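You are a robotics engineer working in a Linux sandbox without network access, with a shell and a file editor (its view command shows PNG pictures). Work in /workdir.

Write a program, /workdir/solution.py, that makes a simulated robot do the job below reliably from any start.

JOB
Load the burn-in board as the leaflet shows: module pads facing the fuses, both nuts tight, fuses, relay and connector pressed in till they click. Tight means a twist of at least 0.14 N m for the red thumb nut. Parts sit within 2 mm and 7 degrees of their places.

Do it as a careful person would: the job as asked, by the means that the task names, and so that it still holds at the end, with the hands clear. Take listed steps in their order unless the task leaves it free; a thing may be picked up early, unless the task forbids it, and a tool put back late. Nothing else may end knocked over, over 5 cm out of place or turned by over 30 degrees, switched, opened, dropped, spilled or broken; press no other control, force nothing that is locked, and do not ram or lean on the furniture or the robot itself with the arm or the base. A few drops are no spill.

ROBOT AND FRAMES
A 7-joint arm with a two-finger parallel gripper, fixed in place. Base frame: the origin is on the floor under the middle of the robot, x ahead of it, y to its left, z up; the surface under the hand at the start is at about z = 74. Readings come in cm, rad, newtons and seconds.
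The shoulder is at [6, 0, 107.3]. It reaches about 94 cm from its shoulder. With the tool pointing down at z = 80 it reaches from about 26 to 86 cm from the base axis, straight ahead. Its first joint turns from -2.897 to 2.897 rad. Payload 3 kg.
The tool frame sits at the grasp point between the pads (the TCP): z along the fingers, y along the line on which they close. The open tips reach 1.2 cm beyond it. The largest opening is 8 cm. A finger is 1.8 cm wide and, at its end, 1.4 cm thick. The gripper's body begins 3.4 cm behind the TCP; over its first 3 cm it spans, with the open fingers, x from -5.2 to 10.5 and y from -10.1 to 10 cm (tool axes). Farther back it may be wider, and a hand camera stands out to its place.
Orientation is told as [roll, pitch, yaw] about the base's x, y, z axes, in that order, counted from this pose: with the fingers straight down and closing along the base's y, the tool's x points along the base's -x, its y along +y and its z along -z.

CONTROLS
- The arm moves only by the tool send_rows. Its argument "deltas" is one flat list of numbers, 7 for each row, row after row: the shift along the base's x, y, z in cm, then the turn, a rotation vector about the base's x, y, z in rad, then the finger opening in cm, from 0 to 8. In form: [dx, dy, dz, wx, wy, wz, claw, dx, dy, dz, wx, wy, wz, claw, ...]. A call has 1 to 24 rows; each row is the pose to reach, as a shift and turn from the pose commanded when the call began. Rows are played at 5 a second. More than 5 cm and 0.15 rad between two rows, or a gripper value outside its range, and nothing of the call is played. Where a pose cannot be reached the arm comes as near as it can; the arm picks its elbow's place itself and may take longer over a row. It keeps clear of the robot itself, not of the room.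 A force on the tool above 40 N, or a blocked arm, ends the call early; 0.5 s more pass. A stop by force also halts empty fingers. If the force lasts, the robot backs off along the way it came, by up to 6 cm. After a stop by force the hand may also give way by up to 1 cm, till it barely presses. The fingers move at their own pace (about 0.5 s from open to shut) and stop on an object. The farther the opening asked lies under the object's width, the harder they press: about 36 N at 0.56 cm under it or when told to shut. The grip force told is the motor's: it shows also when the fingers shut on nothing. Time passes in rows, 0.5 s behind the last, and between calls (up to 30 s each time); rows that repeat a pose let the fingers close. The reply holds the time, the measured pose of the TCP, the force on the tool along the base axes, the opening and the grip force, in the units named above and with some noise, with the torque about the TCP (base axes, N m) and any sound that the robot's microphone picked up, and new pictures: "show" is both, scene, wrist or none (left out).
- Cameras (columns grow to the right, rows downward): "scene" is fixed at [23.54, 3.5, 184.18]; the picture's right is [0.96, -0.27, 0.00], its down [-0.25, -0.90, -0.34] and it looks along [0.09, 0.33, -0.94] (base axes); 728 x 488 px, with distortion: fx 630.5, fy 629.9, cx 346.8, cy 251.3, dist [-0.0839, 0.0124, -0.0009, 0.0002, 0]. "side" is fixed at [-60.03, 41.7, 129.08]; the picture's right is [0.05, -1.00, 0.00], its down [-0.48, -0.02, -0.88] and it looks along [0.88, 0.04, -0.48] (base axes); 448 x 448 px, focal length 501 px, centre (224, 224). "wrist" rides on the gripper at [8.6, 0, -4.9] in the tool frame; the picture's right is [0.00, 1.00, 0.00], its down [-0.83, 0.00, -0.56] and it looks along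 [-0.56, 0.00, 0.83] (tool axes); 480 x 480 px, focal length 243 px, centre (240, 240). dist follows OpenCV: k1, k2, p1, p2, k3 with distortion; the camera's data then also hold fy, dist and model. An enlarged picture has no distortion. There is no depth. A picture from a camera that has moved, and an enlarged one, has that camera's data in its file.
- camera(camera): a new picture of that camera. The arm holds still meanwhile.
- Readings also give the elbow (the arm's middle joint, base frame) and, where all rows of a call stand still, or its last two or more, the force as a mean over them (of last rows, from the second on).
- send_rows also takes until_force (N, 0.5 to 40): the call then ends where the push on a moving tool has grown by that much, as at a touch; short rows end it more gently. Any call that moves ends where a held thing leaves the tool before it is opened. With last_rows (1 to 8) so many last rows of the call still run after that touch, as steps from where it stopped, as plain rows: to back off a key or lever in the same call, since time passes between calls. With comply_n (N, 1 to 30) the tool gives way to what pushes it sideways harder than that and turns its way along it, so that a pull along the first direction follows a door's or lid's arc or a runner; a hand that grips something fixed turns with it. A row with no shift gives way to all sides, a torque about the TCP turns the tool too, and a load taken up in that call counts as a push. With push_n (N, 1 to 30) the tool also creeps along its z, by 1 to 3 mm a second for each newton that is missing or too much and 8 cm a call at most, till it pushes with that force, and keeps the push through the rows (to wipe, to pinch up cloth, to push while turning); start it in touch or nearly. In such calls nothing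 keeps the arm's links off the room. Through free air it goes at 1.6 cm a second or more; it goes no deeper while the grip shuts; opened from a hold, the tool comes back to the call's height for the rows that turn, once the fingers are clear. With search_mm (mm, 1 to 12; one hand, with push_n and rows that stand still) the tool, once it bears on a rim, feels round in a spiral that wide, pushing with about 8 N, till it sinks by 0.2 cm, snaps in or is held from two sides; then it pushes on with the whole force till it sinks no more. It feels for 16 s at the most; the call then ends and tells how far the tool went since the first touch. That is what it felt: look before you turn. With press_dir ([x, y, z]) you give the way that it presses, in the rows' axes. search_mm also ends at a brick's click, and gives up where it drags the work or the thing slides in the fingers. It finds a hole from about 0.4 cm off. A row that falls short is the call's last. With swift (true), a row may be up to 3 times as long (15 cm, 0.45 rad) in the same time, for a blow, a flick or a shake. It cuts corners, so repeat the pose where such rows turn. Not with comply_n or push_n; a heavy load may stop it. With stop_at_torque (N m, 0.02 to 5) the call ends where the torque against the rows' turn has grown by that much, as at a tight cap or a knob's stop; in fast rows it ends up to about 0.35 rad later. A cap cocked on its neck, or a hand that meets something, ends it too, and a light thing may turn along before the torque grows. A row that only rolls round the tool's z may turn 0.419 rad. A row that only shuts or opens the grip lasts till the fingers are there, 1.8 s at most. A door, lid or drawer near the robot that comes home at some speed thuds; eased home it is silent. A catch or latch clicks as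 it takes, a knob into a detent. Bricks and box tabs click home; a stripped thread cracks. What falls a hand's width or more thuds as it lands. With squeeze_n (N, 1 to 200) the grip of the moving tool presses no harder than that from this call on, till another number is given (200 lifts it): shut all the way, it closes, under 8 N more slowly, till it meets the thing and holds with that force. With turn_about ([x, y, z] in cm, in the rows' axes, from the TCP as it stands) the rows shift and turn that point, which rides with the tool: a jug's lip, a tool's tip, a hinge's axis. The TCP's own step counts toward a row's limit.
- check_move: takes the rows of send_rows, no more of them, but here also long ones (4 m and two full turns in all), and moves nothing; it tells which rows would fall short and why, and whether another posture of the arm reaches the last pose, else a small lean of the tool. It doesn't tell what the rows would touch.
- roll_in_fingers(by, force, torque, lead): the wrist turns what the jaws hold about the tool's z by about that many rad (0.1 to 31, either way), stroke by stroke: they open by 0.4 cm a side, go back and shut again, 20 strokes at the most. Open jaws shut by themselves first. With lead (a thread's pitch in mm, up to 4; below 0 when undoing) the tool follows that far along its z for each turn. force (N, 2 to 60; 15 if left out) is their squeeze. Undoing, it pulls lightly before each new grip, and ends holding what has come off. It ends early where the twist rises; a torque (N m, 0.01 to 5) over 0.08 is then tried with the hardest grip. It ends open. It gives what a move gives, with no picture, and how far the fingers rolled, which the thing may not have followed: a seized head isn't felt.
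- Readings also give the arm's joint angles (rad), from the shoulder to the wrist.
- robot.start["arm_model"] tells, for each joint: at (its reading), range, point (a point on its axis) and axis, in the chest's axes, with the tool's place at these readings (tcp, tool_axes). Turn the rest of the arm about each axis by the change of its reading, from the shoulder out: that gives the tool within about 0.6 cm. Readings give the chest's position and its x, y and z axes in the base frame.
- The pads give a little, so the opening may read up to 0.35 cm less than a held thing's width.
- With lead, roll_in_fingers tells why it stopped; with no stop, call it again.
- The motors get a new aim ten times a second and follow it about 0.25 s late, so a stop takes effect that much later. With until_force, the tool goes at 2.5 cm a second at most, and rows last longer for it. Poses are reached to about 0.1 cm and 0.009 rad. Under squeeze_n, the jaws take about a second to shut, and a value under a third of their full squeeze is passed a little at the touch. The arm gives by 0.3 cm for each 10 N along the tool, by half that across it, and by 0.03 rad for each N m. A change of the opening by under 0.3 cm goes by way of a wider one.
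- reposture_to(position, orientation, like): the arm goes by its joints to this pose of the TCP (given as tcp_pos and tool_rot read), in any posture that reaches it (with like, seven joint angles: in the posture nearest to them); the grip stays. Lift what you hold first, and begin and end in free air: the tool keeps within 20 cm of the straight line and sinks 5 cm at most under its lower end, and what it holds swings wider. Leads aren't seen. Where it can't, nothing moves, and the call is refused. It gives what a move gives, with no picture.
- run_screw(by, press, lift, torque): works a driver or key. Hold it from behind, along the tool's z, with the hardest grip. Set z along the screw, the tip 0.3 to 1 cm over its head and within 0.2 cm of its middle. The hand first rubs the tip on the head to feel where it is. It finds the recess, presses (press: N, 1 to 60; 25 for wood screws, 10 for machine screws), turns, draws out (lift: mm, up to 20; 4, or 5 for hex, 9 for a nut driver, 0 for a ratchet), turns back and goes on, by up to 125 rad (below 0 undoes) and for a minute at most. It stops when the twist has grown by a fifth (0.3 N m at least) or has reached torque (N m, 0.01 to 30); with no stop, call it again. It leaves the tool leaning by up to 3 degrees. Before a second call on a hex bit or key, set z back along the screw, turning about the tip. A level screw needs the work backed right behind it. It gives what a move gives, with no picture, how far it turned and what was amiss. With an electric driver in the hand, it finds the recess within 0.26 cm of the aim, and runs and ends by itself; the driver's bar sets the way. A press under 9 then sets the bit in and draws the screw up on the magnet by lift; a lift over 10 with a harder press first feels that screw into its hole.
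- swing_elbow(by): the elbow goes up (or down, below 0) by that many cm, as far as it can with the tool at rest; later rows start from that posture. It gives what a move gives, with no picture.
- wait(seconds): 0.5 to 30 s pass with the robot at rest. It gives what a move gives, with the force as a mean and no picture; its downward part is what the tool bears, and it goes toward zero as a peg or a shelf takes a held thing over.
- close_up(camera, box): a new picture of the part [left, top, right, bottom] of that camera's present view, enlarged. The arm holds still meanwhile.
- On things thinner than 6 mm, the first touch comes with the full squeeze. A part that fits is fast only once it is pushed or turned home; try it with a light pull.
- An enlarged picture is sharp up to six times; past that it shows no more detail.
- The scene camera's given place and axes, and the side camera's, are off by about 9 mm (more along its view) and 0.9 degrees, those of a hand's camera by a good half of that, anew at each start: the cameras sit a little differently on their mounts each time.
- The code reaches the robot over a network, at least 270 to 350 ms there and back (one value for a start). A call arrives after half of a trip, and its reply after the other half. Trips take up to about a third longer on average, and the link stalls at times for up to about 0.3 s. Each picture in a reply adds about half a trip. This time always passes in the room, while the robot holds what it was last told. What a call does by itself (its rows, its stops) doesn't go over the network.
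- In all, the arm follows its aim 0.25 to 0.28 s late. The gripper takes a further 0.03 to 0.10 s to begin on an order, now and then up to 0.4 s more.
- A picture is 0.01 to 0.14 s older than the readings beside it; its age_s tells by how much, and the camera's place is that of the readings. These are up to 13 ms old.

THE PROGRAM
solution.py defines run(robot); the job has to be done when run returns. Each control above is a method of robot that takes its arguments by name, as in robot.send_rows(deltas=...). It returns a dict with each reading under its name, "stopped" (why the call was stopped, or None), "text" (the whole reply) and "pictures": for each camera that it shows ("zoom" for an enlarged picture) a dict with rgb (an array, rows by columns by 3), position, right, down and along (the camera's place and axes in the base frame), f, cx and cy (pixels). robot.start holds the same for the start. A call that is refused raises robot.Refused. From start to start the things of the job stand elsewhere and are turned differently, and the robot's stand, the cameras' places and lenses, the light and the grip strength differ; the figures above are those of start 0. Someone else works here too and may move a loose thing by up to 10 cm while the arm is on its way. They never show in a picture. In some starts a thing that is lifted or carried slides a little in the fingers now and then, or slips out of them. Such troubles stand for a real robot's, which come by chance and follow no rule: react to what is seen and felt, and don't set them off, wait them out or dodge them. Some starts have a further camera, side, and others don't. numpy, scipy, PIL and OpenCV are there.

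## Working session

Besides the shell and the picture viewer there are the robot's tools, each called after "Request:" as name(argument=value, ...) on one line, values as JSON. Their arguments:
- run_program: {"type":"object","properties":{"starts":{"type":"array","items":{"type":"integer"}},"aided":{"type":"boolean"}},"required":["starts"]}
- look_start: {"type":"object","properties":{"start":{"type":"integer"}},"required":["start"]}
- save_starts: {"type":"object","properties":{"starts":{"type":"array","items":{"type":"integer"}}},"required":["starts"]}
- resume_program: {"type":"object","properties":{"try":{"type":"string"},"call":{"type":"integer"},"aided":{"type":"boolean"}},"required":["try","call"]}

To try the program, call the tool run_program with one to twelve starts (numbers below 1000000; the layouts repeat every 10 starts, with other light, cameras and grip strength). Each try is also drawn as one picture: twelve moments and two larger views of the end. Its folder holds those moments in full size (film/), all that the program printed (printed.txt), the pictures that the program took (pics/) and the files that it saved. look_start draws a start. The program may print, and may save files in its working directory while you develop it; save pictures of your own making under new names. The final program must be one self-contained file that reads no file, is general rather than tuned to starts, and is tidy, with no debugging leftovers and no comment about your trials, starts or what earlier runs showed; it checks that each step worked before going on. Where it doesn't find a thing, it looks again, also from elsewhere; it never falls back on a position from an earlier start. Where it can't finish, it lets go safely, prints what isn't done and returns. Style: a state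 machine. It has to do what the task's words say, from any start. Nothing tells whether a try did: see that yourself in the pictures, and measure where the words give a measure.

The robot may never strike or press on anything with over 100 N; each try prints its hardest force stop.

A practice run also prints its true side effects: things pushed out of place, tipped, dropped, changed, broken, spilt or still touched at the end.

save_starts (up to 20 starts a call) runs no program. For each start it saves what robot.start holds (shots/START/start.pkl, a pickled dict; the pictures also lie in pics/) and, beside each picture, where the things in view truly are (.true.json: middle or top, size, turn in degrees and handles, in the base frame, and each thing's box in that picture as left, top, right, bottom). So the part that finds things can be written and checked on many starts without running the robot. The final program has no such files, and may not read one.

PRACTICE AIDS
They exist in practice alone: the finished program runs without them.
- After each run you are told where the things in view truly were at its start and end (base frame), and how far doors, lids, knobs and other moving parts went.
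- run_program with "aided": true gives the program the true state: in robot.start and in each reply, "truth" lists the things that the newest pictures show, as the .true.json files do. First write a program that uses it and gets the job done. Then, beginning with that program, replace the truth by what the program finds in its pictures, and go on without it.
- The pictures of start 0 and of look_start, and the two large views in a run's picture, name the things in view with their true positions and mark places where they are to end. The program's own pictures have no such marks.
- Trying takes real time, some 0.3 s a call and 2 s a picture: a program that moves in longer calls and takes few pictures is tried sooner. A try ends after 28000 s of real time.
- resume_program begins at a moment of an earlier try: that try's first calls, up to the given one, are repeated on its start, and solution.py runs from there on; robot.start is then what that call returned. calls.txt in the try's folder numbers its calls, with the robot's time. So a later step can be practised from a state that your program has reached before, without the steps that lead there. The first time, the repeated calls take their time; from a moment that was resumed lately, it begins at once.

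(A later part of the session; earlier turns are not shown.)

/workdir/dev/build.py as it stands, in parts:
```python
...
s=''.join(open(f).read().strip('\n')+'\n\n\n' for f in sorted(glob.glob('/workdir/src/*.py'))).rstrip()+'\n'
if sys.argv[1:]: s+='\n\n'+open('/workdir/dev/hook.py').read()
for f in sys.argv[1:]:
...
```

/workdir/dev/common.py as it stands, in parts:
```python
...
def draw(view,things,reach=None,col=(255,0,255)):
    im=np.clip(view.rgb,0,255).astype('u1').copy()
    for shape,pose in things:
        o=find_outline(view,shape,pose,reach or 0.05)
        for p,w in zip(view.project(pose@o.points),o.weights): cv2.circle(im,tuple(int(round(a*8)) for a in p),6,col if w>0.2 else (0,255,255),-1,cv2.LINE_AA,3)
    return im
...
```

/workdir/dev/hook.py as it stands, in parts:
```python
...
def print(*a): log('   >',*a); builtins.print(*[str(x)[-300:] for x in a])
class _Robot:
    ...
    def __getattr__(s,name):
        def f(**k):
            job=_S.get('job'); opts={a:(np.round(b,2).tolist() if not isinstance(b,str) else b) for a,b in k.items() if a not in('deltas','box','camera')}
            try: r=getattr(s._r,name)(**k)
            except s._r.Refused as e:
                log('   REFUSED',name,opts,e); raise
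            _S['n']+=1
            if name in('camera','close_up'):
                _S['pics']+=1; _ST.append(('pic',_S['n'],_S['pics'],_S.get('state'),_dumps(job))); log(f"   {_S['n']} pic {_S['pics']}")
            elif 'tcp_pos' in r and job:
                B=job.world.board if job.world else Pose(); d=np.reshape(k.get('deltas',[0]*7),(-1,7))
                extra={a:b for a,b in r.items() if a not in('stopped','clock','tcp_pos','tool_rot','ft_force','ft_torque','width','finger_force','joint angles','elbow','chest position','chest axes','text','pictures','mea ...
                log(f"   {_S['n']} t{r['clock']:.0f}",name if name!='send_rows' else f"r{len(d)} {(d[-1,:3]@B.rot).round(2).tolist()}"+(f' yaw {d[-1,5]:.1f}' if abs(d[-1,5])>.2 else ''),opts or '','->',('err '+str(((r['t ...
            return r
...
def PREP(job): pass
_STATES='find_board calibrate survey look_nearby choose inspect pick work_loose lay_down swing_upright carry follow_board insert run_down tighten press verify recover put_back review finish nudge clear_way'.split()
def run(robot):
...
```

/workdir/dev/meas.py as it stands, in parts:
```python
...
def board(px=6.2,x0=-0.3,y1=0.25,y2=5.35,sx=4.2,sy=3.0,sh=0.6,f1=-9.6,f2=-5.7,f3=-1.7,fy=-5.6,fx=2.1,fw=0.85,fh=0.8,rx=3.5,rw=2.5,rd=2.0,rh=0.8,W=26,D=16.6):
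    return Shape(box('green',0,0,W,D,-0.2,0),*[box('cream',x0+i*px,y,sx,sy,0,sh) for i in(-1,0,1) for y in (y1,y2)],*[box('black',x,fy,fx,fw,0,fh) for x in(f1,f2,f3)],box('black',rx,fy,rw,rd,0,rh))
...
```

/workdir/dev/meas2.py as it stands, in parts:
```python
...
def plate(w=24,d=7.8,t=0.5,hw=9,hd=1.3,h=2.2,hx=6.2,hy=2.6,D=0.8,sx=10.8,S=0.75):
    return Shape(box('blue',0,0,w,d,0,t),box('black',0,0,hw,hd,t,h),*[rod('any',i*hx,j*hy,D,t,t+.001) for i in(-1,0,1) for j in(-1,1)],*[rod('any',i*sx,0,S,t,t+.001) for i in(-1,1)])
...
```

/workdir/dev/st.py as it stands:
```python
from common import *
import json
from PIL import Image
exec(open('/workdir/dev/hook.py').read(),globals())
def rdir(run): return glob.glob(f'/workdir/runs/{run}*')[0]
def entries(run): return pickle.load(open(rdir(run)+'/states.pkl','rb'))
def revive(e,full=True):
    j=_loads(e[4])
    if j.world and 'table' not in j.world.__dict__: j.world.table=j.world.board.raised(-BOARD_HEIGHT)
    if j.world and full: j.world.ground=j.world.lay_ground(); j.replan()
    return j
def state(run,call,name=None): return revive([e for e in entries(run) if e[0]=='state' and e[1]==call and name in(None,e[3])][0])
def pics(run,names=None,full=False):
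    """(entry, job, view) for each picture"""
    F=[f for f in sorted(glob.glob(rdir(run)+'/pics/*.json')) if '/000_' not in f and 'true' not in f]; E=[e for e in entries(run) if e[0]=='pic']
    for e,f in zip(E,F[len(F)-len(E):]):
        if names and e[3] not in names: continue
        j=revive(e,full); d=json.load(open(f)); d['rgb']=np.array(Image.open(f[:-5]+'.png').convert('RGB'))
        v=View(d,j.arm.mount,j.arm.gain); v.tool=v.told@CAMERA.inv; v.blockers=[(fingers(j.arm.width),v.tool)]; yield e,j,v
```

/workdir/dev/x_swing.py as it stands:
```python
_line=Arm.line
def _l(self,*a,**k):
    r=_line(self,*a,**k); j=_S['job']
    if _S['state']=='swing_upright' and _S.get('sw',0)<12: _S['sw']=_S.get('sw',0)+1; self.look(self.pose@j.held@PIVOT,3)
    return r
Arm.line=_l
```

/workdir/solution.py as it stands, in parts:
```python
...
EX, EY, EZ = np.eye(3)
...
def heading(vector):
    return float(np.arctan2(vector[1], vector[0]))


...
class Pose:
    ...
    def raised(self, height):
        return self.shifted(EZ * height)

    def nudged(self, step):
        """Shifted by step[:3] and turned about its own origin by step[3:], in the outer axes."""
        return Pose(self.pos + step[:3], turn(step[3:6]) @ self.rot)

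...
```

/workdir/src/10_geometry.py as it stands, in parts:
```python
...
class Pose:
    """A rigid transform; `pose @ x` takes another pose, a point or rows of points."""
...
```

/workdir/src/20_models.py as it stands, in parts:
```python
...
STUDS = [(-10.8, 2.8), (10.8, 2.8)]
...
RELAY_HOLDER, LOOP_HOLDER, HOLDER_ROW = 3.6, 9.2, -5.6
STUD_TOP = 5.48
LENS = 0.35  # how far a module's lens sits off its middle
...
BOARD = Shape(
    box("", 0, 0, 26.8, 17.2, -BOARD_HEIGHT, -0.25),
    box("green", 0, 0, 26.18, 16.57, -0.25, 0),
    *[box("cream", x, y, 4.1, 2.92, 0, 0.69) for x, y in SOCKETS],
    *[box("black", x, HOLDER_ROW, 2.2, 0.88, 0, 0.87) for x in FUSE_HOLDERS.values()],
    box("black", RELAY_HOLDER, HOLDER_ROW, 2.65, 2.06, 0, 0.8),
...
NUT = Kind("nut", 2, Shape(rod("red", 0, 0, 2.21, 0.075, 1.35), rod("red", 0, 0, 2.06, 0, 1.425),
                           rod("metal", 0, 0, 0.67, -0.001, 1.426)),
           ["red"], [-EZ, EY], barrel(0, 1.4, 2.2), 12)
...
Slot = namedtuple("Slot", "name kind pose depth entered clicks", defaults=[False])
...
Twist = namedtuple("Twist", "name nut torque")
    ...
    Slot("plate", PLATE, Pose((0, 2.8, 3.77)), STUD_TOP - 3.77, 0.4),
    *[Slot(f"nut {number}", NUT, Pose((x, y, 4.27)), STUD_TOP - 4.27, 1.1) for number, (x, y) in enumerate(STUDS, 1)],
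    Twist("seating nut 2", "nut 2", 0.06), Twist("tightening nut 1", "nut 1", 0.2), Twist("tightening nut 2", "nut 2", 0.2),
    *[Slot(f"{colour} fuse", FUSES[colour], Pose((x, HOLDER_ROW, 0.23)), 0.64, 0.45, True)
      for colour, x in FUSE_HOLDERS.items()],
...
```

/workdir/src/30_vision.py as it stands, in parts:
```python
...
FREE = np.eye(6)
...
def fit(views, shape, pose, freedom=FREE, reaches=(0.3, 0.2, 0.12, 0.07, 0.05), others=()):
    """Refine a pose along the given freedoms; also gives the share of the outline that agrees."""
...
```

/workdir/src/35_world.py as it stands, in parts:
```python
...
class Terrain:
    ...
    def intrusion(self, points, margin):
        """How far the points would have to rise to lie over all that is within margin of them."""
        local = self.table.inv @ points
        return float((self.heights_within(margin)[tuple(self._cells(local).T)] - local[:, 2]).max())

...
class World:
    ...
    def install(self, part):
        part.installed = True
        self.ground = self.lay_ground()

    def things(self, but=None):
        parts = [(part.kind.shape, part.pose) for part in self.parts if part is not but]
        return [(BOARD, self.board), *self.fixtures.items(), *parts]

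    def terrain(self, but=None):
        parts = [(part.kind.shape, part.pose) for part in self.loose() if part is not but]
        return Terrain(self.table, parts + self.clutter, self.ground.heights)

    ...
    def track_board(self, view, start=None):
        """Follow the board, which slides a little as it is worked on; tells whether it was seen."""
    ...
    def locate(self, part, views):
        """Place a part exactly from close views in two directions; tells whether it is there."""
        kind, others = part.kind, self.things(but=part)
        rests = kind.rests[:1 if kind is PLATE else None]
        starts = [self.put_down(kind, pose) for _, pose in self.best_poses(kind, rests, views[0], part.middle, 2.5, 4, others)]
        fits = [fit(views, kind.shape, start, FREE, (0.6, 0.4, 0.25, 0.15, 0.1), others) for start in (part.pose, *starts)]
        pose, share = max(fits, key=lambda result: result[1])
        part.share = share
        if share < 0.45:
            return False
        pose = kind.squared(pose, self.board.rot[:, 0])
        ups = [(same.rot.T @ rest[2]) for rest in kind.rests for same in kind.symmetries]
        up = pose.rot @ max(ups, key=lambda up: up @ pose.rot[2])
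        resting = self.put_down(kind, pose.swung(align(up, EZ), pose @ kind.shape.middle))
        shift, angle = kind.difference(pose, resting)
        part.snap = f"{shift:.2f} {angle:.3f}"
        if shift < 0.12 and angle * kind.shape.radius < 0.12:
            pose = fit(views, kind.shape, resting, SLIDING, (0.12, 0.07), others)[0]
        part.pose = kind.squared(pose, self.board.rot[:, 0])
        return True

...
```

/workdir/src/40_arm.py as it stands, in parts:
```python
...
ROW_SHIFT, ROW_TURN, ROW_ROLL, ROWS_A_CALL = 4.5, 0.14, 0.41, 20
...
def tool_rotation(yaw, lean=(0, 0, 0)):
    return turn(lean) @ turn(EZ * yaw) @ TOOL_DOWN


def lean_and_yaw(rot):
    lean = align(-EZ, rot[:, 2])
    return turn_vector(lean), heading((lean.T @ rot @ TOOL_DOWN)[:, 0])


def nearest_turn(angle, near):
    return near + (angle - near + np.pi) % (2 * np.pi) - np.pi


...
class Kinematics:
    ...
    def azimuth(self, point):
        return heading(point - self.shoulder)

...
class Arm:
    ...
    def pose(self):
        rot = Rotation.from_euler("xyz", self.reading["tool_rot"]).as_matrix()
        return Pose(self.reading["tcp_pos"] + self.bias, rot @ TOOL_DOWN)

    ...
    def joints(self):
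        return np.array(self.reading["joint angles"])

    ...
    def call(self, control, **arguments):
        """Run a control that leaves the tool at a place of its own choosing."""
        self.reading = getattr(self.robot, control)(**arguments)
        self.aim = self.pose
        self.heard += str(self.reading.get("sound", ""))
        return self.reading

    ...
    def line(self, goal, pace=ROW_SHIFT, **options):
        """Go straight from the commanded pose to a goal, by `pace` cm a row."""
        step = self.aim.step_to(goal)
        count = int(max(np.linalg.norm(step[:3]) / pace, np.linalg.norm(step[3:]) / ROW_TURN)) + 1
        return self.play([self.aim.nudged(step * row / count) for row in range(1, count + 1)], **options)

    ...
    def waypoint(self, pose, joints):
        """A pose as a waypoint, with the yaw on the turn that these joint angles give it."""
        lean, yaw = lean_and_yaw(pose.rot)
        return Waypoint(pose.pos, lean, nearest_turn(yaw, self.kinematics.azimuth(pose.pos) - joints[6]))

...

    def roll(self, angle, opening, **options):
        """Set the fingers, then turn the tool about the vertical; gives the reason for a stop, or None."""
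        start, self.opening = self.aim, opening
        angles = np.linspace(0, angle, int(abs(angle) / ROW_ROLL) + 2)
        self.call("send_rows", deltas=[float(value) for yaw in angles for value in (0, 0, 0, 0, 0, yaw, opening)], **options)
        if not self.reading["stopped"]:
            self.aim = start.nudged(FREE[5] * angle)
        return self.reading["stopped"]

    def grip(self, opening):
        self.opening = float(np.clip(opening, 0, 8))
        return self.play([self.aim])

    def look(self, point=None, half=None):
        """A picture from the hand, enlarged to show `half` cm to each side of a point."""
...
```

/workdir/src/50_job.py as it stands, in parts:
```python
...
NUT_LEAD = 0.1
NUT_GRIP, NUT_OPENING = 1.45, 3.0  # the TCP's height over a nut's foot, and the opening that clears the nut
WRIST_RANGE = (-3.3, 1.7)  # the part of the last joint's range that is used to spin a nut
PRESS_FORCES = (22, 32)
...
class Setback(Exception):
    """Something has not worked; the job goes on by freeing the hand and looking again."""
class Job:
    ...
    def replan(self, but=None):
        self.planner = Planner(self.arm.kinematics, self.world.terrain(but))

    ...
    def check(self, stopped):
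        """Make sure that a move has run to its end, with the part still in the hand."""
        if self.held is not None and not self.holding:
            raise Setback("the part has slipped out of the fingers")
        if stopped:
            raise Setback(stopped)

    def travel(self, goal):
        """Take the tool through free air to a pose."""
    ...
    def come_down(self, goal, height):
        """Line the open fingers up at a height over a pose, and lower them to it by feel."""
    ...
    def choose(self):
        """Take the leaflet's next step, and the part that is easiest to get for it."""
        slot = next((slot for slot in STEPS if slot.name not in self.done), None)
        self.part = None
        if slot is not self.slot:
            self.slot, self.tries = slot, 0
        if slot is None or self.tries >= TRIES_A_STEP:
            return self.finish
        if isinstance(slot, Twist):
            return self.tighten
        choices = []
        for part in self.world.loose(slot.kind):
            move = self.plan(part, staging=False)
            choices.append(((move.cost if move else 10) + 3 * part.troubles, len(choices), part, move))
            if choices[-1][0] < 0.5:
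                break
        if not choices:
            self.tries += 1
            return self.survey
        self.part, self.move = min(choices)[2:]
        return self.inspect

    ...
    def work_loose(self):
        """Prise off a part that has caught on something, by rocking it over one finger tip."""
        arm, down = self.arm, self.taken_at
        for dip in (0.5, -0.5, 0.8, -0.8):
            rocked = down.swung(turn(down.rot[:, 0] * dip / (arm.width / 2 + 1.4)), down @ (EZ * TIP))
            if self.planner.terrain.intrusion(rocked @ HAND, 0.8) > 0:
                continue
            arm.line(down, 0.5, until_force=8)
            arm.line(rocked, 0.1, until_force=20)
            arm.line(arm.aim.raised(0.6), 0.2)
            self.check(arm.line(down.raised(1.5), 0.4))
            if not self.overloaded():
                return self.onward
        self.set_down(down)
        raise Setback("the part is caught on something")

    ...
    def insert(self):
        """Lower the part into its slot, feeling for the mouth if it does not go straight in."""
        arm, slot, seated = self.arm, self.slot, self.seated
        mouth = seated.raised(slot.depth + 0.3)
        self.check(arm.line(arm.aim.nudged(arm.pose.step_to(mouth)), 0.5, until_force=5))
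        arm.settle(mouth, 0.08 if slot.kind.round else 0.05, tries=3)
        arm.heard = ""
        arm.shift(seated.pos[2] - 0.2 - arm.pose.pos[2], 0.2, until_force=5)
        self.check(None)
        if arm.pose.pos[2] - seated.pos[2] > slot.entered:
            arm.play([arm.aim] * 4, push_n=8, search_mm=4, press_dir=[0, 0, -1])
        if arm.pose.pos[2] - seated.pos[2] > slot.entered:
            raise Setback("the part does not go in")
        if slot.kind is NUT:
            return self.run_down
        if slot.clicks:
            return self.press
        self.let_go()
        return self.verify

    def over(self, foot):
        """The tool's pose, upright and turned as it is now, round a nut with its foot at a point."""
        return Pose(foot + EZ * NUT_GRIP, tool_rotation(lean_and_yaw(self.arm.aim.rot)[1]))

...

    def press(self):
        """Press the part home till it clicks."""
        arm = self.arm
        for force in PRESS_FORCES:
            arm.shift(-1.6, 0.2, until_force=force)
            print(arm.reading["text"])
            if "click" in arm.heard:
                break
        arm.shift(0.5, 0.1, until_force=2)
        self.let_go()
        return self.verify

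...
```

```bash
cd /workdir; L=runs/019*/log.txt; sed -n '/== run_down .* nut 1/,$p' $L | grep -v " pic " | sed "s/{'until_force': \([0-9.]*\)}/u\1/; s/, /,/g; s/{'stops so far.*//; s/\[0.0,0.0,0.0\]//; s/{'stop_at_torque': 0.12}/SAT/" | cut -c1-150 | head -150
```

```text
== run_down @420 nut 1 w938
   421 t746 r1   -> [-10.75,2.46,6.29] F [0.2,-0.0,-0.1] w 2.99 Tz -0.02 q7 0.176  
   422 t748 r1 [-0.03,0.23,0.04]  -> [-10.81,2.67,6.35] F [0.5,-0.8,0.0] w 2.99 Tz -0.02 q7 0.176  
   > gap 0.629 0.8571428571428571
   424 t751 r10  yaw 3.5  -> [-10.8,2.69,6.39] F [-0.4,0.6,0.2] w 2.99 Tz -0.02 q7 -2.896  
   425 t752 r1 [0.0,0.08,-0.08]  -> [-10.77,2.83,6.27] F [0.5,-0.4,0.1] w 2.99 Tz 0.02 q7 -2.892  
   426 t753 r1 [-0.02,-0.02,0.01]  -> [-10.76,2.83,6.29] F [-0.3,-0.6,-0.2] w 2.99 Tz -0.03 q7 -2.892  
   427 t757 r12  yaw -4.2 SAT -> [-10.76,2.88,6.23] F [-0.8,-0.0,0.7] w 2.06 Tz -0.01 q7 0.792  
   428 t760 r11  yaw 4.1  -> [-10.8,2.8,6.22] F [0.9,-0.3,0.1] w 2.96 Tz 0.04 q7 -2.826  
   429 t764 r12  yaw -4.2 SAT -> [-10.77,2.88,6.21] F [-2.1,4.0,0.1] w 2.07 Tz -0.02 q7 0.866  
   430 t767 r12  yaw 4.2  -> [-10.86,2.75,6.14] F [-0.1,0.4,-0.2] w 2.98 Tz -0.02 q7 -2.81  
   431 t768 r1 [0.05,0.03,0.01]  -> [-10.78,2.82,6.17] F [-0.1,-0.2,-0.6] w 2.98 Tz -0.01 q7 -2.81  
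   432 t770 r1 [-0.01,-0.01,-0.02]  -> [-10.78,2.85,6.2] F [0.4,-0.3,-0.3] w 2.98 Tz -0.02 q7 -2.808  
   433 t773 r12  yaw -4.2 SAT -> [-10.8,2.83,6.12] F [-0.6,-0.0,0.8] w 2.05 Tz -0.03 q7 0.869  
   434 t777 r12  yaw 4.2  -> [-10.64,2.84,6.21] F [0.6,0.7,-0.6] w 2.98 Tz -0.01 q7 -2.834  
   435 t778 r1 [-0.11,-0.03,-0.09]  -> [-10.85,2.86,6.11] F [-1.1,-0.4,0.0] w 2.98 Tz 0.01 q7 -2.824  
   436 t781 r12  yaw -4.2 SAT -> [-10.83,2.81,6.06] F [0.9,2.1,-0.3] w 2.09 Tz 0.04 q7 0.864  
   437 t785 r12  yaw 4.2  -> [-10.89,2.73,6.06] F [0.6,-1.0,0.4] w 2.98 Tz -0.01 q7 -2.806  
   438 t786 r1 [0.06,0.05,-0.03]  -> [-10.77,2.85,6.1] F [-0.5,0.1,0.8] w 2.98 Tz 0.01 q7 -2.794  
   439 t787 r1 [-0.02,-0.03,-0.06]  -> [-10.8,2.83,6.0] F [0.7,0.1,0.0] w 2.98 Tz -0.01 q7 -2.812  
   440 t791 r12  yaw -4.2 SAT -> [-10.82,2.85,5.93] F [-0.7,-0.1,1.7] w 2.06 Tz -0.01 q7 0.859  
   441 t795 r12  yaw 4.2  -> [-10.93,2.9,6.03] F [-0.0,0.7,0.1] w 2.99 Tz 0.0 q7 -2.817  
   442 t796 r1 [0.09,-0.07,-0.06]  -> [-10.82,2.79,6.05] F [-0.1,0.2,-0.3] w 2.99 Tz 0.0 q7 -2.817  
   443 t800 r12  yaw -4.2 SAT -> [-10.79,2.8,6.02] F [-1.9,4.4,0.3] w 2.05 Tz 0.03 q7 0.855  
   444 t801 r1   -> [-10.79,2.79,6.02] F [-0.2,-0.3,-0.1] w 2.95 Tz 0.01 q7 0.857  
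   > gap 0.207 0.8
   446 t806 r12  yaw 4.2  -> [-10.72,2.82,6.04] F [1.1,1.0,-0.5] w 2.95 Tz 0.0 q7 -2.812  
   447 t807 r1 [-0.05,-0.02,-0.12]  -> [-10.73,2.8,5.93] F [0.5,0.8,0.4] w 2.95 Tz 0.03 q7 -2.793  
   448 t810 r11  yaw -3.9 SAT -> [-10.77,2.82,5.86] F [2.2,1.9,-0.4] w 2.07 Tz -0.03 q7 0.66  
   449 t814 r11  yaw 4.0  -> [-10.9,2.8,5.85] F [-0.6,-0.1,0.1] w 3.0 Tz 0.0 q7 -2.819  
   450 t815 r1 [0.07,-0.0,-0.03]  -> [-10.75,2.79,5.85] F [0.1,-0.3,0.0] w 3.0 Tz 0.04 q7 -2.808  
   451 t816 r1 [-0.04,0.01,-0.03]  -> [-10.74,2.75,5.83] F [-1.1,-0.4,0.8] w 3.0 Tz -0.02 q7 -2.826  
   452 t819 r11  yaw -3.9 SAT -> [-10.73,2.87,5.78] F [-2.9,3.7,-0.2] w 2.11 Tz 0.05 q7 0.641  
   453 t823 r11  yaw 3.9  -> [-10.75,2.77,5.84] F [0.5,-0.5,0.2] w 3.01 Tz -0.03 q7 -2.834  
   454 t826 r11  yaw -3.9 SAT -> [-10.77,2.81,5.8] F [0.6,-2.1,1.2] w 2.05 Tz 0.02 q7 0.616  
   455 t828 r1   -> [-10.77,2.81,5.8] F [-0.5,0.0,-0.1] w 2.96 Tz -0.05 q7 0.614  
   > gap 0.028 0.7163120567375887
   457 t830 r4 [0.0,0.0,4.5]  -> [-10.87,2.81,10.39] F [-0.4,0.4,0.0] w 2.96 Tz 0.0 q7 0.654  
== verify @457 nut 1 w1109
   part [-10.8,2.83,4.98] tilt 0.0 share 0.98 [-0.    0.03  0.  ] board 0.95 [ 0.08 -0.18]
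== choose @458 nut 1 w1111
== inspect @458 nut 2 w1112
   459 t835 r11 [38.06,-14.0,-0.25]  -> [27.32,-11.11,9.9] F [-0.3,-0.3,1.0] w 8.0  
   461 t837 r3 [-3.22,-6.24,-4.95]  -> [23.94,-17.47,5.09] F [-0.1,0.4,-0.1] w 8.0  
   part [24.04,-17.43,-0.71] tilt 0.0 share 0.89 0.06 0.034
   move carry cost 0.0 lean [0,0] area 0.58 tool [24.04,-17.43,-0.02] [10.8,2.8,5.67]
== pick @462 nut 2 w1122
   463 t840 r2 [0.02,-0.03,-1.57]  -> [23.95,-17.49,3.55] F [0.1,-0.5,-0.1] w 2.87  
   464 t842 r2 [0.03,0.02,-1.51]  -> [24.08,-17.56,2.05] F [0.6,0.1,-0.1] w 2.87  
   465 t843 r1 [-0.02,0.09,-0.03]  -> [24.07,-17.44,2.06] F [-0.1,0.4,-0.6] w 2.87  
   466 t844 r4 [0.0,0.0,-1.78] u4 -> [24.18,-17.45,0.27] F [0.9,-0.4,-0.4] w 2.87  
   467 t846 r2 [0.0,0.0,-0.34] u3 -> [24.13,-17.33,0.0] F [0.2,-0.4,-0.2] w 2.87  
   468 t847 r1   -> [24.15,-17.33,0.02] F [0.0,-0.1,0.5] w 2.06  
   469 t848 r3 [0.0,0.0,2.0]  -> [24.12,-17.42,1.91] F [-0.4,0.1,0.2] w 2.06  
== carry @469 nut 2 w1134
   470 t850 r7 [-13.22,20.28,8.06] yaw 0.5  -> [10.79,2.8,9.87] F [0.6,0.3,0.0] w 2.06  
   471 t852 r2 [0.0,0.0,-1.5]  -> [10.86,2.74,8.41] F [0.1,-0.5,-0.8] w 2.06  
   part [10.83,2.6,7.72] tilt 0.1 share 1.0 [-0.01  0.04  0.  ] [-0. -0. -0.] board 0.95 [ 0.05 -0.21]
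== insert @472 nut 2 w1143
   473 t854 r3 [-0.05,0.18,-1.19] u5 -> err [0.07,0.14,1.58] F [0.4,0.7,0.1] w 2.06  
   474 t855 r1 [-0.05,-0.1,-0.05]  -> err [-0.03,0.09,1.57] F [-0.1,0.4,0.1] w 2.06  
   475 t856 r1 [0.02,-0.06,-0.04]  -> err [0.04,-0.01,1.46] F [0.4,0.4,-0.6] w 2.06  
   476 t858 r9 [0.0,0.0,-1.66] u5 -> err [0.0,0.01,0.59] F [-0.4,0.0,-0.2] w 2.06 stopped in row 7: TOUCH 
== run_down @476 nut 2 w1157
   477 t860 r1   -> [10.85,2.93,6.3] F [0.0,0.4,0.3] w 2.98 Tz 0.03 q7 -0.34  
   478 t861 r1 [-0.04,-0.13,0.01]  -> [10.83,2.81,6.31] F [-0.1,-0.3,0.6] w 2.98 Tz -0.01 q7 -0.34  
   > gap 0.574 0.8616352201257862
   480 t864 r9  yaw 3.0  -> [10.89,2.8,6.28] F [0.5,0.5,-1.1] w 2.98 Tz -0.03 q7 -2.953  
   481 t868 r12  yaw -4.2 SAT -> [10.86,2.83,6.23] F [3.1,2.9,0.3] w 2.05 Tz -0.01 q7 0.735  
   482 t871 r11  yaw 4.0  -> [10.67,2.77,6.33] F [-0.1,0.0,0.1] w 2.98 Tz -0.03 q7 -2.84  
   483 t872 r1 [0.09,0.02,-0.12]  -> [10.78,2.77,6.21] F [0.6,0.8,-0.4] w 2.98 Tz 0.0 q7 -2.834  
   484 t875 r12  yaw -4.2 SAT -> [10.91,2.8,6.15] F [1.5,1.9,-0.6] w 2.14 Tz -0.05 q7 0.834  
   485 t879 r12  yaw 4.1  -> [10.86,2.81,6.17] F [0.0,0.0,0.2] w 3.02 Tz 0.01 q7 -2.826  
   486 t880 r1 [-0.05,-0.01,-0.05]  -> [10.74,2.74,6.03] F [0.1,-0.1,-0.9] w 3.02 Tz 0.0 q7 -2.81  
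   487 t883 r12  yaw -4.2 SAT -> [10.96,2.69,5.99] F [4.5,-1.6,-1.2] w 2.09 Tz -0.02 q7 0.888  
   488 t887 r12  yaw 4.2  -> [10.79,2.8,6.01] F [0.2,0.5,0.4] w 3.05 Tz 0.0 q7 -2.806  
   489 t890 r12  yaw -4.2 SAT -> [10.7,2.72,6.02] F [-2.3,-3.3,0.2] w 2.1 Tz -0.02 q7 0.867  
   490 t894 r12  yaw 4.2  -> [10.84,2.7,6.09] F [0.6,0.8,-1.1] w 3.02 Tz 0.01 q7 -2.808  
   491 t898 r12  yaw -4.2 SAT -> [10.84,2.73,6.02] F [1.5,-2.3,-0.3] w 2.11 Tz -0.01 q7 0.873  
   492 t901 r12  yaw 4.2  -> [10.79,2.79,6.1] F [-0.4,-0.1,0.9] w 2.99 Tz -0.01 q7 -2.813  
   493 t902 r1 [0.01,0.0,-0.14]  -> [10.8,2.78,5.95] F [-0.1,0.4,0.4] w 2.99 Tz -0.02 q7 -2.798  
   494 t904 r1 [-0.0,0.01,-0.04]  -> [10.79,2.79,5.85] F [0.6,0.3,-0.2] w 2.99 Tz -0.02 q7 -2.805  
   495 t907 r12  yaw -4.2 SAT -> [10.71,2.72,5.8] F [-2.7,-3.1,-0.4] w 2.12 Tz -0.01 q7 0.864  
   496 t908 r1   -> [10.82,2.86,6.0] F [-0.6,-0.4,-0.8] w 3.03 Tz 0.01 q7 0.871  
   > gap 0.188 0.25625
   SETBACK the nut does not sit on its stud
   > nut 2: the nut does not sit on its stud
== recover @497 nut 2 w1267
   498 t910 r1   -> [10.87,2.99,5.98] F [0.1,0.2,-0.1] w 3.7  
   499 t913 r6 [0.0,0.0,4.0] u10 -> [10.87,2.96,9.83] F [0.3,-0.4,0.1] w 3.7  
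== look_nearby @499 nut 2 w1271
   500 t916 r10 [-0.07,-0.18,22.31] yaw 1.2  -> [10.84,2.74,32.28] F [1.1,-0.6,0.8] w 7.99  
== choose @502 nut 2 w1278
== inspect @502 nut 2 w1278
   503 t919 r5 [1.19,7.07,-16.03]  -> [12.02,9.86,16.19] F [0.5,0.2,1.0] w 7.99  
   505 t921 r3 [-1.11,-6.91,-4.98]  -> [10.96,2.91,11.27] F [-0.6,-0.3,-0.8] w 7.99  
   part [10.8,2.87,5.2] tilt 0.3 share 0.97 0.21 0.006
   move carry cost 0.01 lean [0,0] area 0.58 tool [10.8,2.87,5.88] [10.8,2.8,5.67]
== pick @506 nut 2 w1286
   507 t925 r3 [-0.12,-0.06,-1.82]  -> [10.7,2.86,9.42] F [0.6,-0.7,-0.1] w 2.85  
   508 t926 r2 [0.03,0.0,-1.5]  -> [10.71,2.84,8.01] F [-0.8,-0.2,0.0] w 2.85  
   509 t927 r1 [0.06,0.02,-0.06]  -> [10.8,2.92,7.86] F [0.4,0.4,-0.8] w 2.85  
   510 t929 r4 [0.0,0.0,-1.68] u4 -> [10.81,2.96,6.15] F [0.5,0.1,0.3] w 2.85  
   511 t930 r2 [0.0,0.0,-0.32] u3 -> [10.77,2.89,5.77] F [-0.1,0.4,-0.1] w 2.85  
   512 t931 r1   -> [10.82,2.88,5.78] F [1.4,0.1,-0.0] w 2.03  
   513 t932 r3 [0.0,0.0,2.0]  -> [10.61,2.74,7.32] F [-4.1,-1.5,-12.3] w 2.08  
   514 t934 wait {'seconds': 0.5} -> [10.6,2.75,7.35] F [-3.1,-1.3,-11.4] w 2.08  
== work_loose @514 nut 2 w1316
   515 t935 r4 [0.21,0.13,-1.57] u8 -> [11.04,2.99,6.01] F [-0.9,-0.6,-9.0] w 2.06  
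   516 t937 r3 [-0.24,-0.0,-0.03] u20 -> [10.93,2.98,6.11] F [1.8,0.0,-5.0] w 2.17  
   517 t938 r3 [0.0,0.0,0.6]  -> [10.76,2.98,6.61] F [-0.4,-1.0,-8.0] w 2.16  
   518 t940 r3 [0.24,0.0,0.93]  -> [10.95,2.91,7.45] F [-3.6,-1.0,-10.7] w 2.07  
   519 t941 wait {'seconds': 0.5} -> [10.96,2.94,7.44] F [-2.2,-1.3,-10.2] w 2.03  
   520 t943 r4 [-0.15,-0.07,-1.66] u8 -> [11.2,3.16,6.81] F [2.8,-1.2,-0.7] w 2.02 stopped in row 4: TOUCH 
   521 t946 r11 [-0.14,-0.28,-1.05] u20 -> [11.39,3.06,6.52] F [10.7,2.2,14.3] w 2.12  
   522 t948 r3 [0.0,0.0,0.6]  -> [11.17,2.84,6.3] F [7.5,2.3,-2.4] w 2.13  
   523 t949 r3 [-0.25,-0.0,0.92]  -> [10.63,2.71,6.95] F [4.0,2.2,-7.9] w 2.03  
   524 t950 wait {'seconds': 0.5} -> [10.63,2.7,6.94] F [3.7,1.2,-7.7] w 2.03  
   525 t952 r3 [0.19,0.18,-1.16] u8 -> [10.77,2.69,6.51] F [2.2,-3.5,1.7] w 2.02 stopped in row 3: TOUCH 
   526 t955 r10 [0.44,0.19,-0.79] u20 -> [11.06,2.83,6.24] F [0.5,-5.2,4.4] w 2.21 stopped in row 10: TOUCH 
   527 t956 r3 [0.0,0.0,0.6]  -> [11.0,2.95,6.32] F [3.5,0.3,-7.7] w 2.21  
   528 t958 r3 [-0.25,0.05,0.44]  -> [10.62,3.1,6.85] F [1.7,-0.7,-8.0] w 2.07  
   529 t959 wait {'seconds': 0.5} -> [10.59,3.14,6.89] F [-0.1,-0.9,-8.8] w 2.07  
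   530 t961 r2 [0.22,-0.26,-0.61] u3 -> [10.76,2.97,6.62] F [2.3,-0.5,-7.1] w 2.07 stopped in row 2: TOUCH 
   531 t963 r1   -> [10.76,2.97,6.62] F [0.2,-0.1,0.0] w 2.94  
   532 t965 r5 [0.0,0.0,5.5]  -> [10.8,2.69,12.32] F [-0.4,0.5,-0.1] w 2.94  
   SETBACK the part is caught on something
   > nut 2: the part is caught on something
== recover @532 nut 2 w1461
   533 t966 r1   -> [10.81,2.71,12.31] F [0.2,0.3,-0.1] w 3.64  
   534 t969 r6 [0.0,0.0,4.0] u10 -> [10.7,2.82,16.36] F [0.3,0.1,-0.2] w 3.64  
== look_nearby @534 nut 2 w1464
   535 t970 r5 [0.0,-0.0,16.15]  -> [10.7,2.78,32.34] F [0.3,-0.1,0.1] w 8.0  
== choose @537 nut 2 w1467
== inspect @537 nut 2 w1467
   538 t974 r5 [1.14,6.95,-16.05]  -> [11.75,9.8,16.36] F [-0.1,0.6,-0.1] w 8.0  
   540 t976 r3 [-1.05,-6.9,-5.04]  -> [10.87,2.69,11.28] F [-0.6,-0.4,-0.8] w 8.0  
   part [10.76,2.83,5.17] tilt 0.3 share 1.0 0.18 0.005
   move carry cost 0.01 lean [0,0] area 0.58 tool [10.76,2.83,5.85] [10.8,2.8,5.67]
== pick @541 nut 2 w1475
   542 t980 r3 [-0.07,-0.04,-1.86]  -> [10.8,2.83,9.53] F [0.8,-0.1,-0.5] w 2.91  
   543 t981 r2 [-0.01,-0.0,-1.54]  -> [10.81,2.84,8.05] F [0.6,-0.6,0.4] w 2.91  
   544 t982 r4 [0.0,0.0,-1.9] u4 -> [10.81,2.93,6.13] F [0.1,-0.4,-0.9] w 2.91  
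   545 t984 r2 [0.0,0.0,-0.33] u3 -> [10.81,2.95,5.78] F [0.6,0.6,-0.3] w 2.91  
   546 t985 r1   -> [10.79,2.93,5.79] F [-0.6,0.1,0.0] w 2.07  
   547 t986 r3 [0.0,0.0,2.0]  -> [10.7,2.8,7.39] F [-3.2,-0.9,-11.3] w 2.09  
   548 t988 wait {'seconds': 0.5} -> [10.69,2.82,7.43] F [-2.7,-0.9,-11.6] w 2.09  
== work_loose @548 nut 2 w1504
   549 t989 r4 [0.1,0.11,-1.64] u8 -> [11.06,3.18,5.97] F [4.8,3.4,-9.3] w 2.07  
   550 t991 r3 [-0.24,-0.0,-0.03] u20 -> [10.89,3.08,6.08] F [8.5,-0.1,-2.4] w 2.18  
```

```bash
cd /workdir; L=runs/019*/log.txt; F='s/{.until_force.: \([0-9.]*\)}/u\1/; s/, /,/g; s/{.stops so far.*//; s/\[0.0,0.0,0.0\]//'; sed -n '/== inspect @218/,/== look_nearby @249/p' $L | grep -v " pic " | sed "$F" | cut -c1-150 | tail -n +4; grep -m1 "stops so far" $L | cut -c1-220; cd dev; cat > t22.py <<'E'
from st import *
I=[]
for e,j,v in pics('019',['run_down'],False):
    j=revive(e); W=j.world; p=j.part; ok=W.track_board(v); seat=W.board@j.slot.pose; o=W.things(but=p)
    start=Pose(np.r_[seat.pos[:2],p.pose.pos[2]],seat.rot); q,s=fit([v],NUT.shape,start,FREE[2:3],(.5,.3,.15,.07),o); q2,s2=fit([v],NUT.shape,start,FREE[:3],(.5,.3,.15,.07),o)
    print(e[1],ok,round(W.share,2),(q.pos-seat.pos).round(2),round(s,2),((q2.pos-seat.pos)@W.board.rot).round(2),round(s2,2))
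    if e[1]>450: I.append(cv2.resize(draw(v,[(NUT.shape,q),(BOARD,W.board)]),(400,400)))
for e,j,v in pics('019',['look_nearby','inspect'],False):
    if e[1] in(251,369+1,372): I.append(cv2.resize(np.clip(v.rgb,0,255).astype('u1'),(400,400)))
cv2.imwrite('../pics/a.png',np.vstack([np.hstack(I[:3]),np.hstack(I[3:6])])[...,::-1])
E
python3 t22.py
```

```text
   part [-26.66,9.01,-0.03] tilt 0.0 share 0.66 0.04 0.028
   move carry cost 0.0 lean [0,0] area 0.52 tool [-26.66,9.01,0.98] [6.13,5.46,3.89]
== pick @222 hood 3 w495
   223 t422 r2 [-0.1,0.08,-1.71]  -> [-26.63,9.08,4.27] F [0.9,0.5,-0.5] w 2.22  
   224 t424 r2 [-0.01,-0.02,-1.47]  -> [-26.64,8.93,2.95] F [-0.4,1.1,0.8] w 2.22  
   225 t425 r4 [0.0,0.0,-1.67] u4 -> [-26.68,9.05,1.3] F [-0.6,0.6,-0.2] w 2.22  
   226 t426 r2 [0.0,0.0,-0.37] u3 -> [-26.66,9.04,0.91] F [-0.2,0.1,0.7] w 2.22  
   227 t428 r1   -> [-26.64,9.05,0.92] F [0.2,0.3,-0.2] w 1.4  
   228 t429 r3 [0.0,0.0,2.0]  -> [-26.66,8.92,2.77] F [-0.7,-2.5,-3.5] w 1.4  
   229 t430 wait {'seconds': 0.5} -> [-26.66,8.97,2.8] F [-0.1,-2.3,-3.1] w 1.4  
== work_loose @229 hood 3 w505
   230 t432 r4 [0.02,0.08,-1.88] u8 -> [-26.64,9.1,0.95] F [0.4,2.8,-3.0] w 1.4  
   231 t434 r3 [-0.25,-0.14,-0.03] u20 -> [-26.95,8.94,1.07] F [-1.0,-1.6,-0.1] w 1.59  
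   232 t435 r3 [0.0,0.0,0.6]  -> [-26.95,8.88,1.47] F [-1.4,-0.6,-2.2] w 1.48  
   233 t437 r3 [0.25,0.14,0.93]  -> [-26.68,9.01,2.49] F [-0.9,-0.6,-2.7] w 1.36  
   234 t438 wait {'seconds': 0.5} -> [-26.67,9.12,2.48] F [0.1,-0.8,-2.7] w 1.36  
   235 t440 r4 [0.03,-0.07,-1.56] u8 -> [-26.62,9.13,1.8] F [0.2,0.2,-1.5] w 1.33 stopped in row 4: TOUCH 
   236 t443 r10 [0.23,0.06,-0.92] u20 -> [-26.54,9.32,1.38] F [-2.3,3.8,8.5] w 1.51  
   237 t444 r3 [0.0,0.0,0.6]  -> [-26.44,9.11,1.51] F [-0.4,1.1,1.6] w 1.48  
   238 t446 r3 [-0.25,-0.14,0.94]  -> [-26.69,8.88,2.27] F [-0.6,0.3,-2.1] w 1.36  
   239 t447 wait {'seconds': 0.5} -> [-26.69,8.98,2.35] F [-0.4,-1.6,-2.7] w 1.36  
   240 t448 r3 [0.05,0.06,-1.43] u8 -> [-26.68,9.12,1.8] F [0.2,1.1,-2.3] w 1.37 stopped in row 3: TOUCH 
   241 t452 r11 [-0.35,-0.3,-0.97] u20 -> [-26.97,8.76,1.64] F [1.8,0.2,-1.5] w 1.44 stopped in row 11: TOUCH 
   242 t453 r3 [0.0,0.0,0.6]  -> [-27.06,8.74,2.3] F [-0.3,-0.0,-3.0] w 1.44  
   243 t454 r3 [0.33,0.29,0.18]  -> [-26.73,9.05,2.44] F [-0.8,0.8,-2.4] w 1.38  
   244 t456 wait {'seconds': 0.5} -> [-26.71,9.07,2.46] F [-0.0,0.3,-2.5] w 1.35  
   245 t457 r4 [0.06,-0.02,-1.54] u8 -> [-26.75,9.2,1.89] F [0.1,-1.1,-0.4] w 1.38 stopped in row 4: TOUCH 
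   246 t459 r12 [0.5,0.08,-1.06] u20 -> [-26.71,9.29,2.32] F [-0.0,2.1,0.9] w 0.0 stopped in row 2: TOUCH 
   247 t460 r3 [0.0,0.0,0.6]  -> [-26.72,9.14,2.74] F [0.6,-1.1,-0.2] w 0.0  
   248 t461 r2 [0.07,-0.25,-0.5]  -> [-26.65,8.9,2.28] F [4.4,-6.9,17.3] w 0.0  
   SETBACK the part has slipped out of the fingers
   > hood 3: the part has slipped out of the fingers
== recover @248 hood 3 w542
   249 t462 r6 [0.0,0.0,4.0] u10 -> [-26.56,8.89,2.33] F [-0.1,0.7,-0.4] w 0.0 stopped in row 1: the force on the tool passed its limit at 40 N (the r
== look_nearby @249 hood 3 w543
   249 t462 r6 [0.0, 0.0, 4.0] {'until_force': 10} -> [-26.56, 8.89, 2.33] F [-0.1, 0.7, -0.4] w 0.0 stopped in row 1: the force on the tool passed its limit at 40 N (the readings are from after the stop) {'stops so far'
423 True 0.98 [0.   0.   0.63] 0.86 [-0.   -0.    0.63] 0.86
445 True 0.8 [0.   0.   0.21] 0.8 [-0.05 -0.02  0.24] 0.91
456 True 0.94 [0.   0.   0.03] 0.72 [-0.03 -0.    0.04] 0.84
479 True 1.0 [0.   0.   0.57] 0.86 [-0.01 -0.03  0.59] 0.86
497 True 0.92 [0.   0.   0.19] 0.26 [-0.05  0.14  0.21] 0.87
```

View /workdir/pics/a.png

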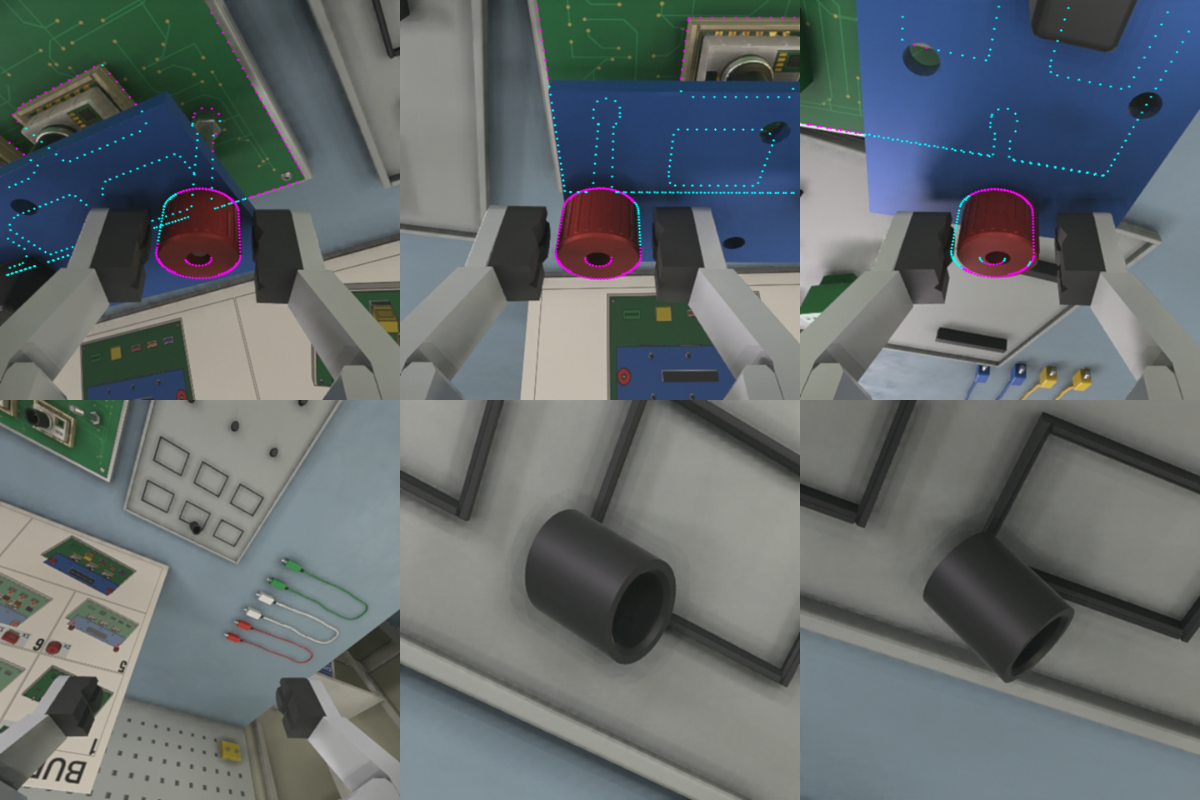

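```bash
cd /workdir; python3 - <<'E'
def sub(f,a,b):
    s=open(f).read(); assert s.count(a)>=1,(f,a); open(f,'w').write(s.replace(a,b,1))
J='src/50_job.py'
s=open(J).read()
a=s.index('    def over(self, foot):'); b=s.index('    def press(self):')
s=s[:a]+'''    def start_nut(self):
        """Leave the nut standing on its stud, with the open fingers round it."""
        arm, nut = self.arm, self.part
        nut.pose, self.held = arm.pose @ self.held, None
        arm.grip(NUT_OPENING)
        self.check(arm.line(Pose(nut.pose.pos + EZ * NUT_GRIP, tool_rotation(lean_and_yaw(arm.aim.rot)[1])), 0.5))
        if self.nut_gap(nut) > 0.9:
            raise Setback("the nut has not gone onto its stud")
        self.world.install(nut)
        self.done[self.slot.name] = nut
        return self.choose

    def nut_gap(self, nut):
        """See how far a nut stands over the plate, looking from the front of the board."""
        arm, world = self.arm, self.world
        yaw = nearest_turn(heading(world.board.rot[:, 1]), arm.kinematics.azimuth(nut.middle))
        swing = yaw - arm.waypoint(arm.aim, arm.joints).yaw
        if abs(swing) > 0.6:
            self.check(arm.roll(swing, NUT_OPENING))
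        view = arm.look(nut.middle, 5.5)
        world.track_board(view)
        seat = min((world.board @ (x, y, PLATE_TOP) for x, y in STUDS), key=lambda seat: np.linalg.norm(seat - nut.middle))
        start = Pose(np.r_[seat[:2], max(nut.pose.pos[2], seat[2])], world.board.rot)
        freedom = np.array([FREE[2], np.r_[view.tool.rot[:, 1], 0, 0, 0]])
        pose, share = fit([view], NUT.shape, start, freedom, (0.5, 0.3, 0.15, 0.07), world.things(but=nut))
        print("gap", round(pose.pos[2] - seat[2], 3), share)
        if share < 0.3:
            raise Setback("the nut is not seen on its stud")
        nut.pose = pose
        return pose.pos[2] - seat[2]

    def reach_nut(self):
        """Put the open fingers round a nut on its stud, unless they are there."""
        arm, nut = self.arm, self.done[self.slot.nut]
        if np.linalg.norm(arm.pose.pos - nut.pose.pos - EZ * NUT_GRIP) > 0.5:
            rot = tool_rotation(heading(self.world.board.rot[:, 1]))
            arm.opening = NUT_OPENING
            self.replan()
            self.travel(Pose(nut.pose.pos + EZ * (NUT_GRIP + 2.5), rot))
            self.nut_gap(nut)
            self.come_down(Pose(nut.pose.pos + EZ * NUT_GRIP, rot), 1.5)
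        return self.run_down

    def run_down(self):
        """Spin the nut down its stud, stroke by stroke, till it all but touches the plate."""
        arm, nut = self.arm, self.done[self.slot.nut]
        gap = (self.world.board.inv @ nut.pose.pos)[2] - PLATE_TOP
        for _ in range(4):
            if gap < 0.07:
                return self.tighten
            angle = (gap - (0.1 if gap > 0.3 else 0.03)) / NUT_LEAD * 2 * np.pi
            strokes = int(np.ceil(angle / STROKE))
            for _ in range(strokes):
                self.check(arm.roll(min(arm.joints[6] - STROKE_START, STROKE + 0.3), NUT_OPENING))
                nut.pose = nut.pose.raised(-NUT_LEAD * angle / strokes / (2 * np.pi))
                astray = nut.pose.pos + EZ * NUT_GRIP - arm.pose.pos
                if arm.roll(-angle / strokes, 0, shift=0.7 * astray, stop_at_torque=0.12):
                    break
            before, gap = gap, self.nut_gap(nut)
            if before - gap < 0.2 * (before - 0.1):
                break
        raise Setback("the nut does not run down")

    def tighten(self):
        """Turn the nut on till the twist has risen to the step's torque, and draw the hand off."""
        arm, nut = self.arm, self.done[self.slot.nut]
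        stopped = "torque asked"
        if self.slot.torque:
            self.check(arm.roll(arm.joints[6] + 1.6, NUT_OPENING))
            reading = arm.call("roll_in_fingers", by=12, lead=10 * NUT_LEAD, torque=self.slot.torque)
            print(reading["text"])
            stopped = reading["stopped"] or ""
        self.check(arm.shift(3.5, 1.5))
        if "torque asked" not in stopped:
            raise Setback("the nut is not tight yet")
        self.done[self.slot.name] = nut
        return self.choose

'''+s[b:]
s=s.replace("            return self.run_down\n        if slot.clicks","            return self.start_nut\n        if slot.clicks")
s=s.replace("        if isinstance(slot, Twist):\n            return self.tighten","        if isinstance(slot, Twist):\n            return self.reach_nut")
s=s.replace("WRIST_RANGE = (-3.3, 1.7)  # the part of the last joint's range that is used to spin a nut","STROKE, STROKE_START = 5.3, -3.4  # the longest turn of a nut in one grip, and the last joint's angle before it")
s=s.replace('''            arm.line(arm.aim.raised(0.6), 0.2)
            self.check(arm.line(down.raised(1.5), 0.4))''','''            self.check(arm.line(arm.aim.raised(0.6), 0.2))
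            self.check(arm.line(down.raised(1.5), 0.4, until_force=15))''')
open(J,'w').write(s)
M='src/20_models.py'
sub(M,'''    *[Slot(f"nut {number}", NUT, Pose((x, y, 4.27)), STUD_TOP - 4.27, 1.1) for number, (x, y) in enumerate(STUDS, 1)],
    Twist("seating nut 2", "nut 2", 0.06), Twist("tightening nut 1", "nut 1", 0.2), Twist("tightening nut 2", "nut 2", 0.2),
''','''    Slot("nut 1", NUT, Pose((*STUDS[0], PLATE_TOP)), STUD_TOP - PLATE_TOP, 0.9), Twist("running nut 1 down", "nut 1", 0),
    Slot("nut 2", NUT, Pose((*STUDS[1], PLATE_TOP)), STUD_TOP - PLATE_TOP, 0.9), Twist("running nut 2 down", "nut 2", 0.06),
    Twist("tightening nut 1", "nut 1", 0.2), Twist("tightening nut 2", "nut 2", 0.2),
''')
sub(M,"STUD_TOP = 5.48","STUD_TOP, PLATE_TOP = 5.48, 4.27")
A='src/40_arm.py'
s=open(A).read()
a=s.index('    def roll(self'); b=s.index('    def grip(self')
s=s[:a]+'''    def roll(self, angle, opening, shift=None, **options):
        """Shift, set the fingers and then turn the tool about the vertical; gives the reason for a stop, or None."""
        rows = [] if shift is None else [(*shift, 0, 0, 0, self.opening)]
        shift = np.zeros(3) if shift is None else shift
        rows += [(*shift, 0, 0, yaw, opening) for yaw in np.linspace(0, angle, int(abs(angle) / ROW_ROLL) + 2)]
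        start, self.opening = self.aim, opening
        if not self.call("send_rows", deltas=[float(value) for row in rows for value in row], **options)["stopped"]:
            self.aim = start.nudged(np.array(rows[-1][:6]))
        return self.reading["stopped"]

'''+s[b:]
open(A,'w').write(s)
W='src/35_world.py'
sub(W,'''        if share < 0.45:
            return False
        pose = kind.squared''','''        if share < 0.45 or not -1.0 < self.terrain(but=part).intrusion(pose @ kind.points, 0.3) < 1.5:
            return False
        pose = kind.squared''')
H='dev/hook.py'
sub(H,"insert run_down tighten","insert start_nut reach_nut run_down tighten")
sub(H,"'stopped in'))","'stopped in','stops so far'))")
sub(H,"in('run_down','tighten')","in('run_down','tighten','reach_nut')")
E
python3 dev/build.py "stop=GIVEUP(job,name,early=3)" dev/x_swing.py; python3 -m pyflakes solution.py 2>/dev/null | head
```

```text
(no output)
```

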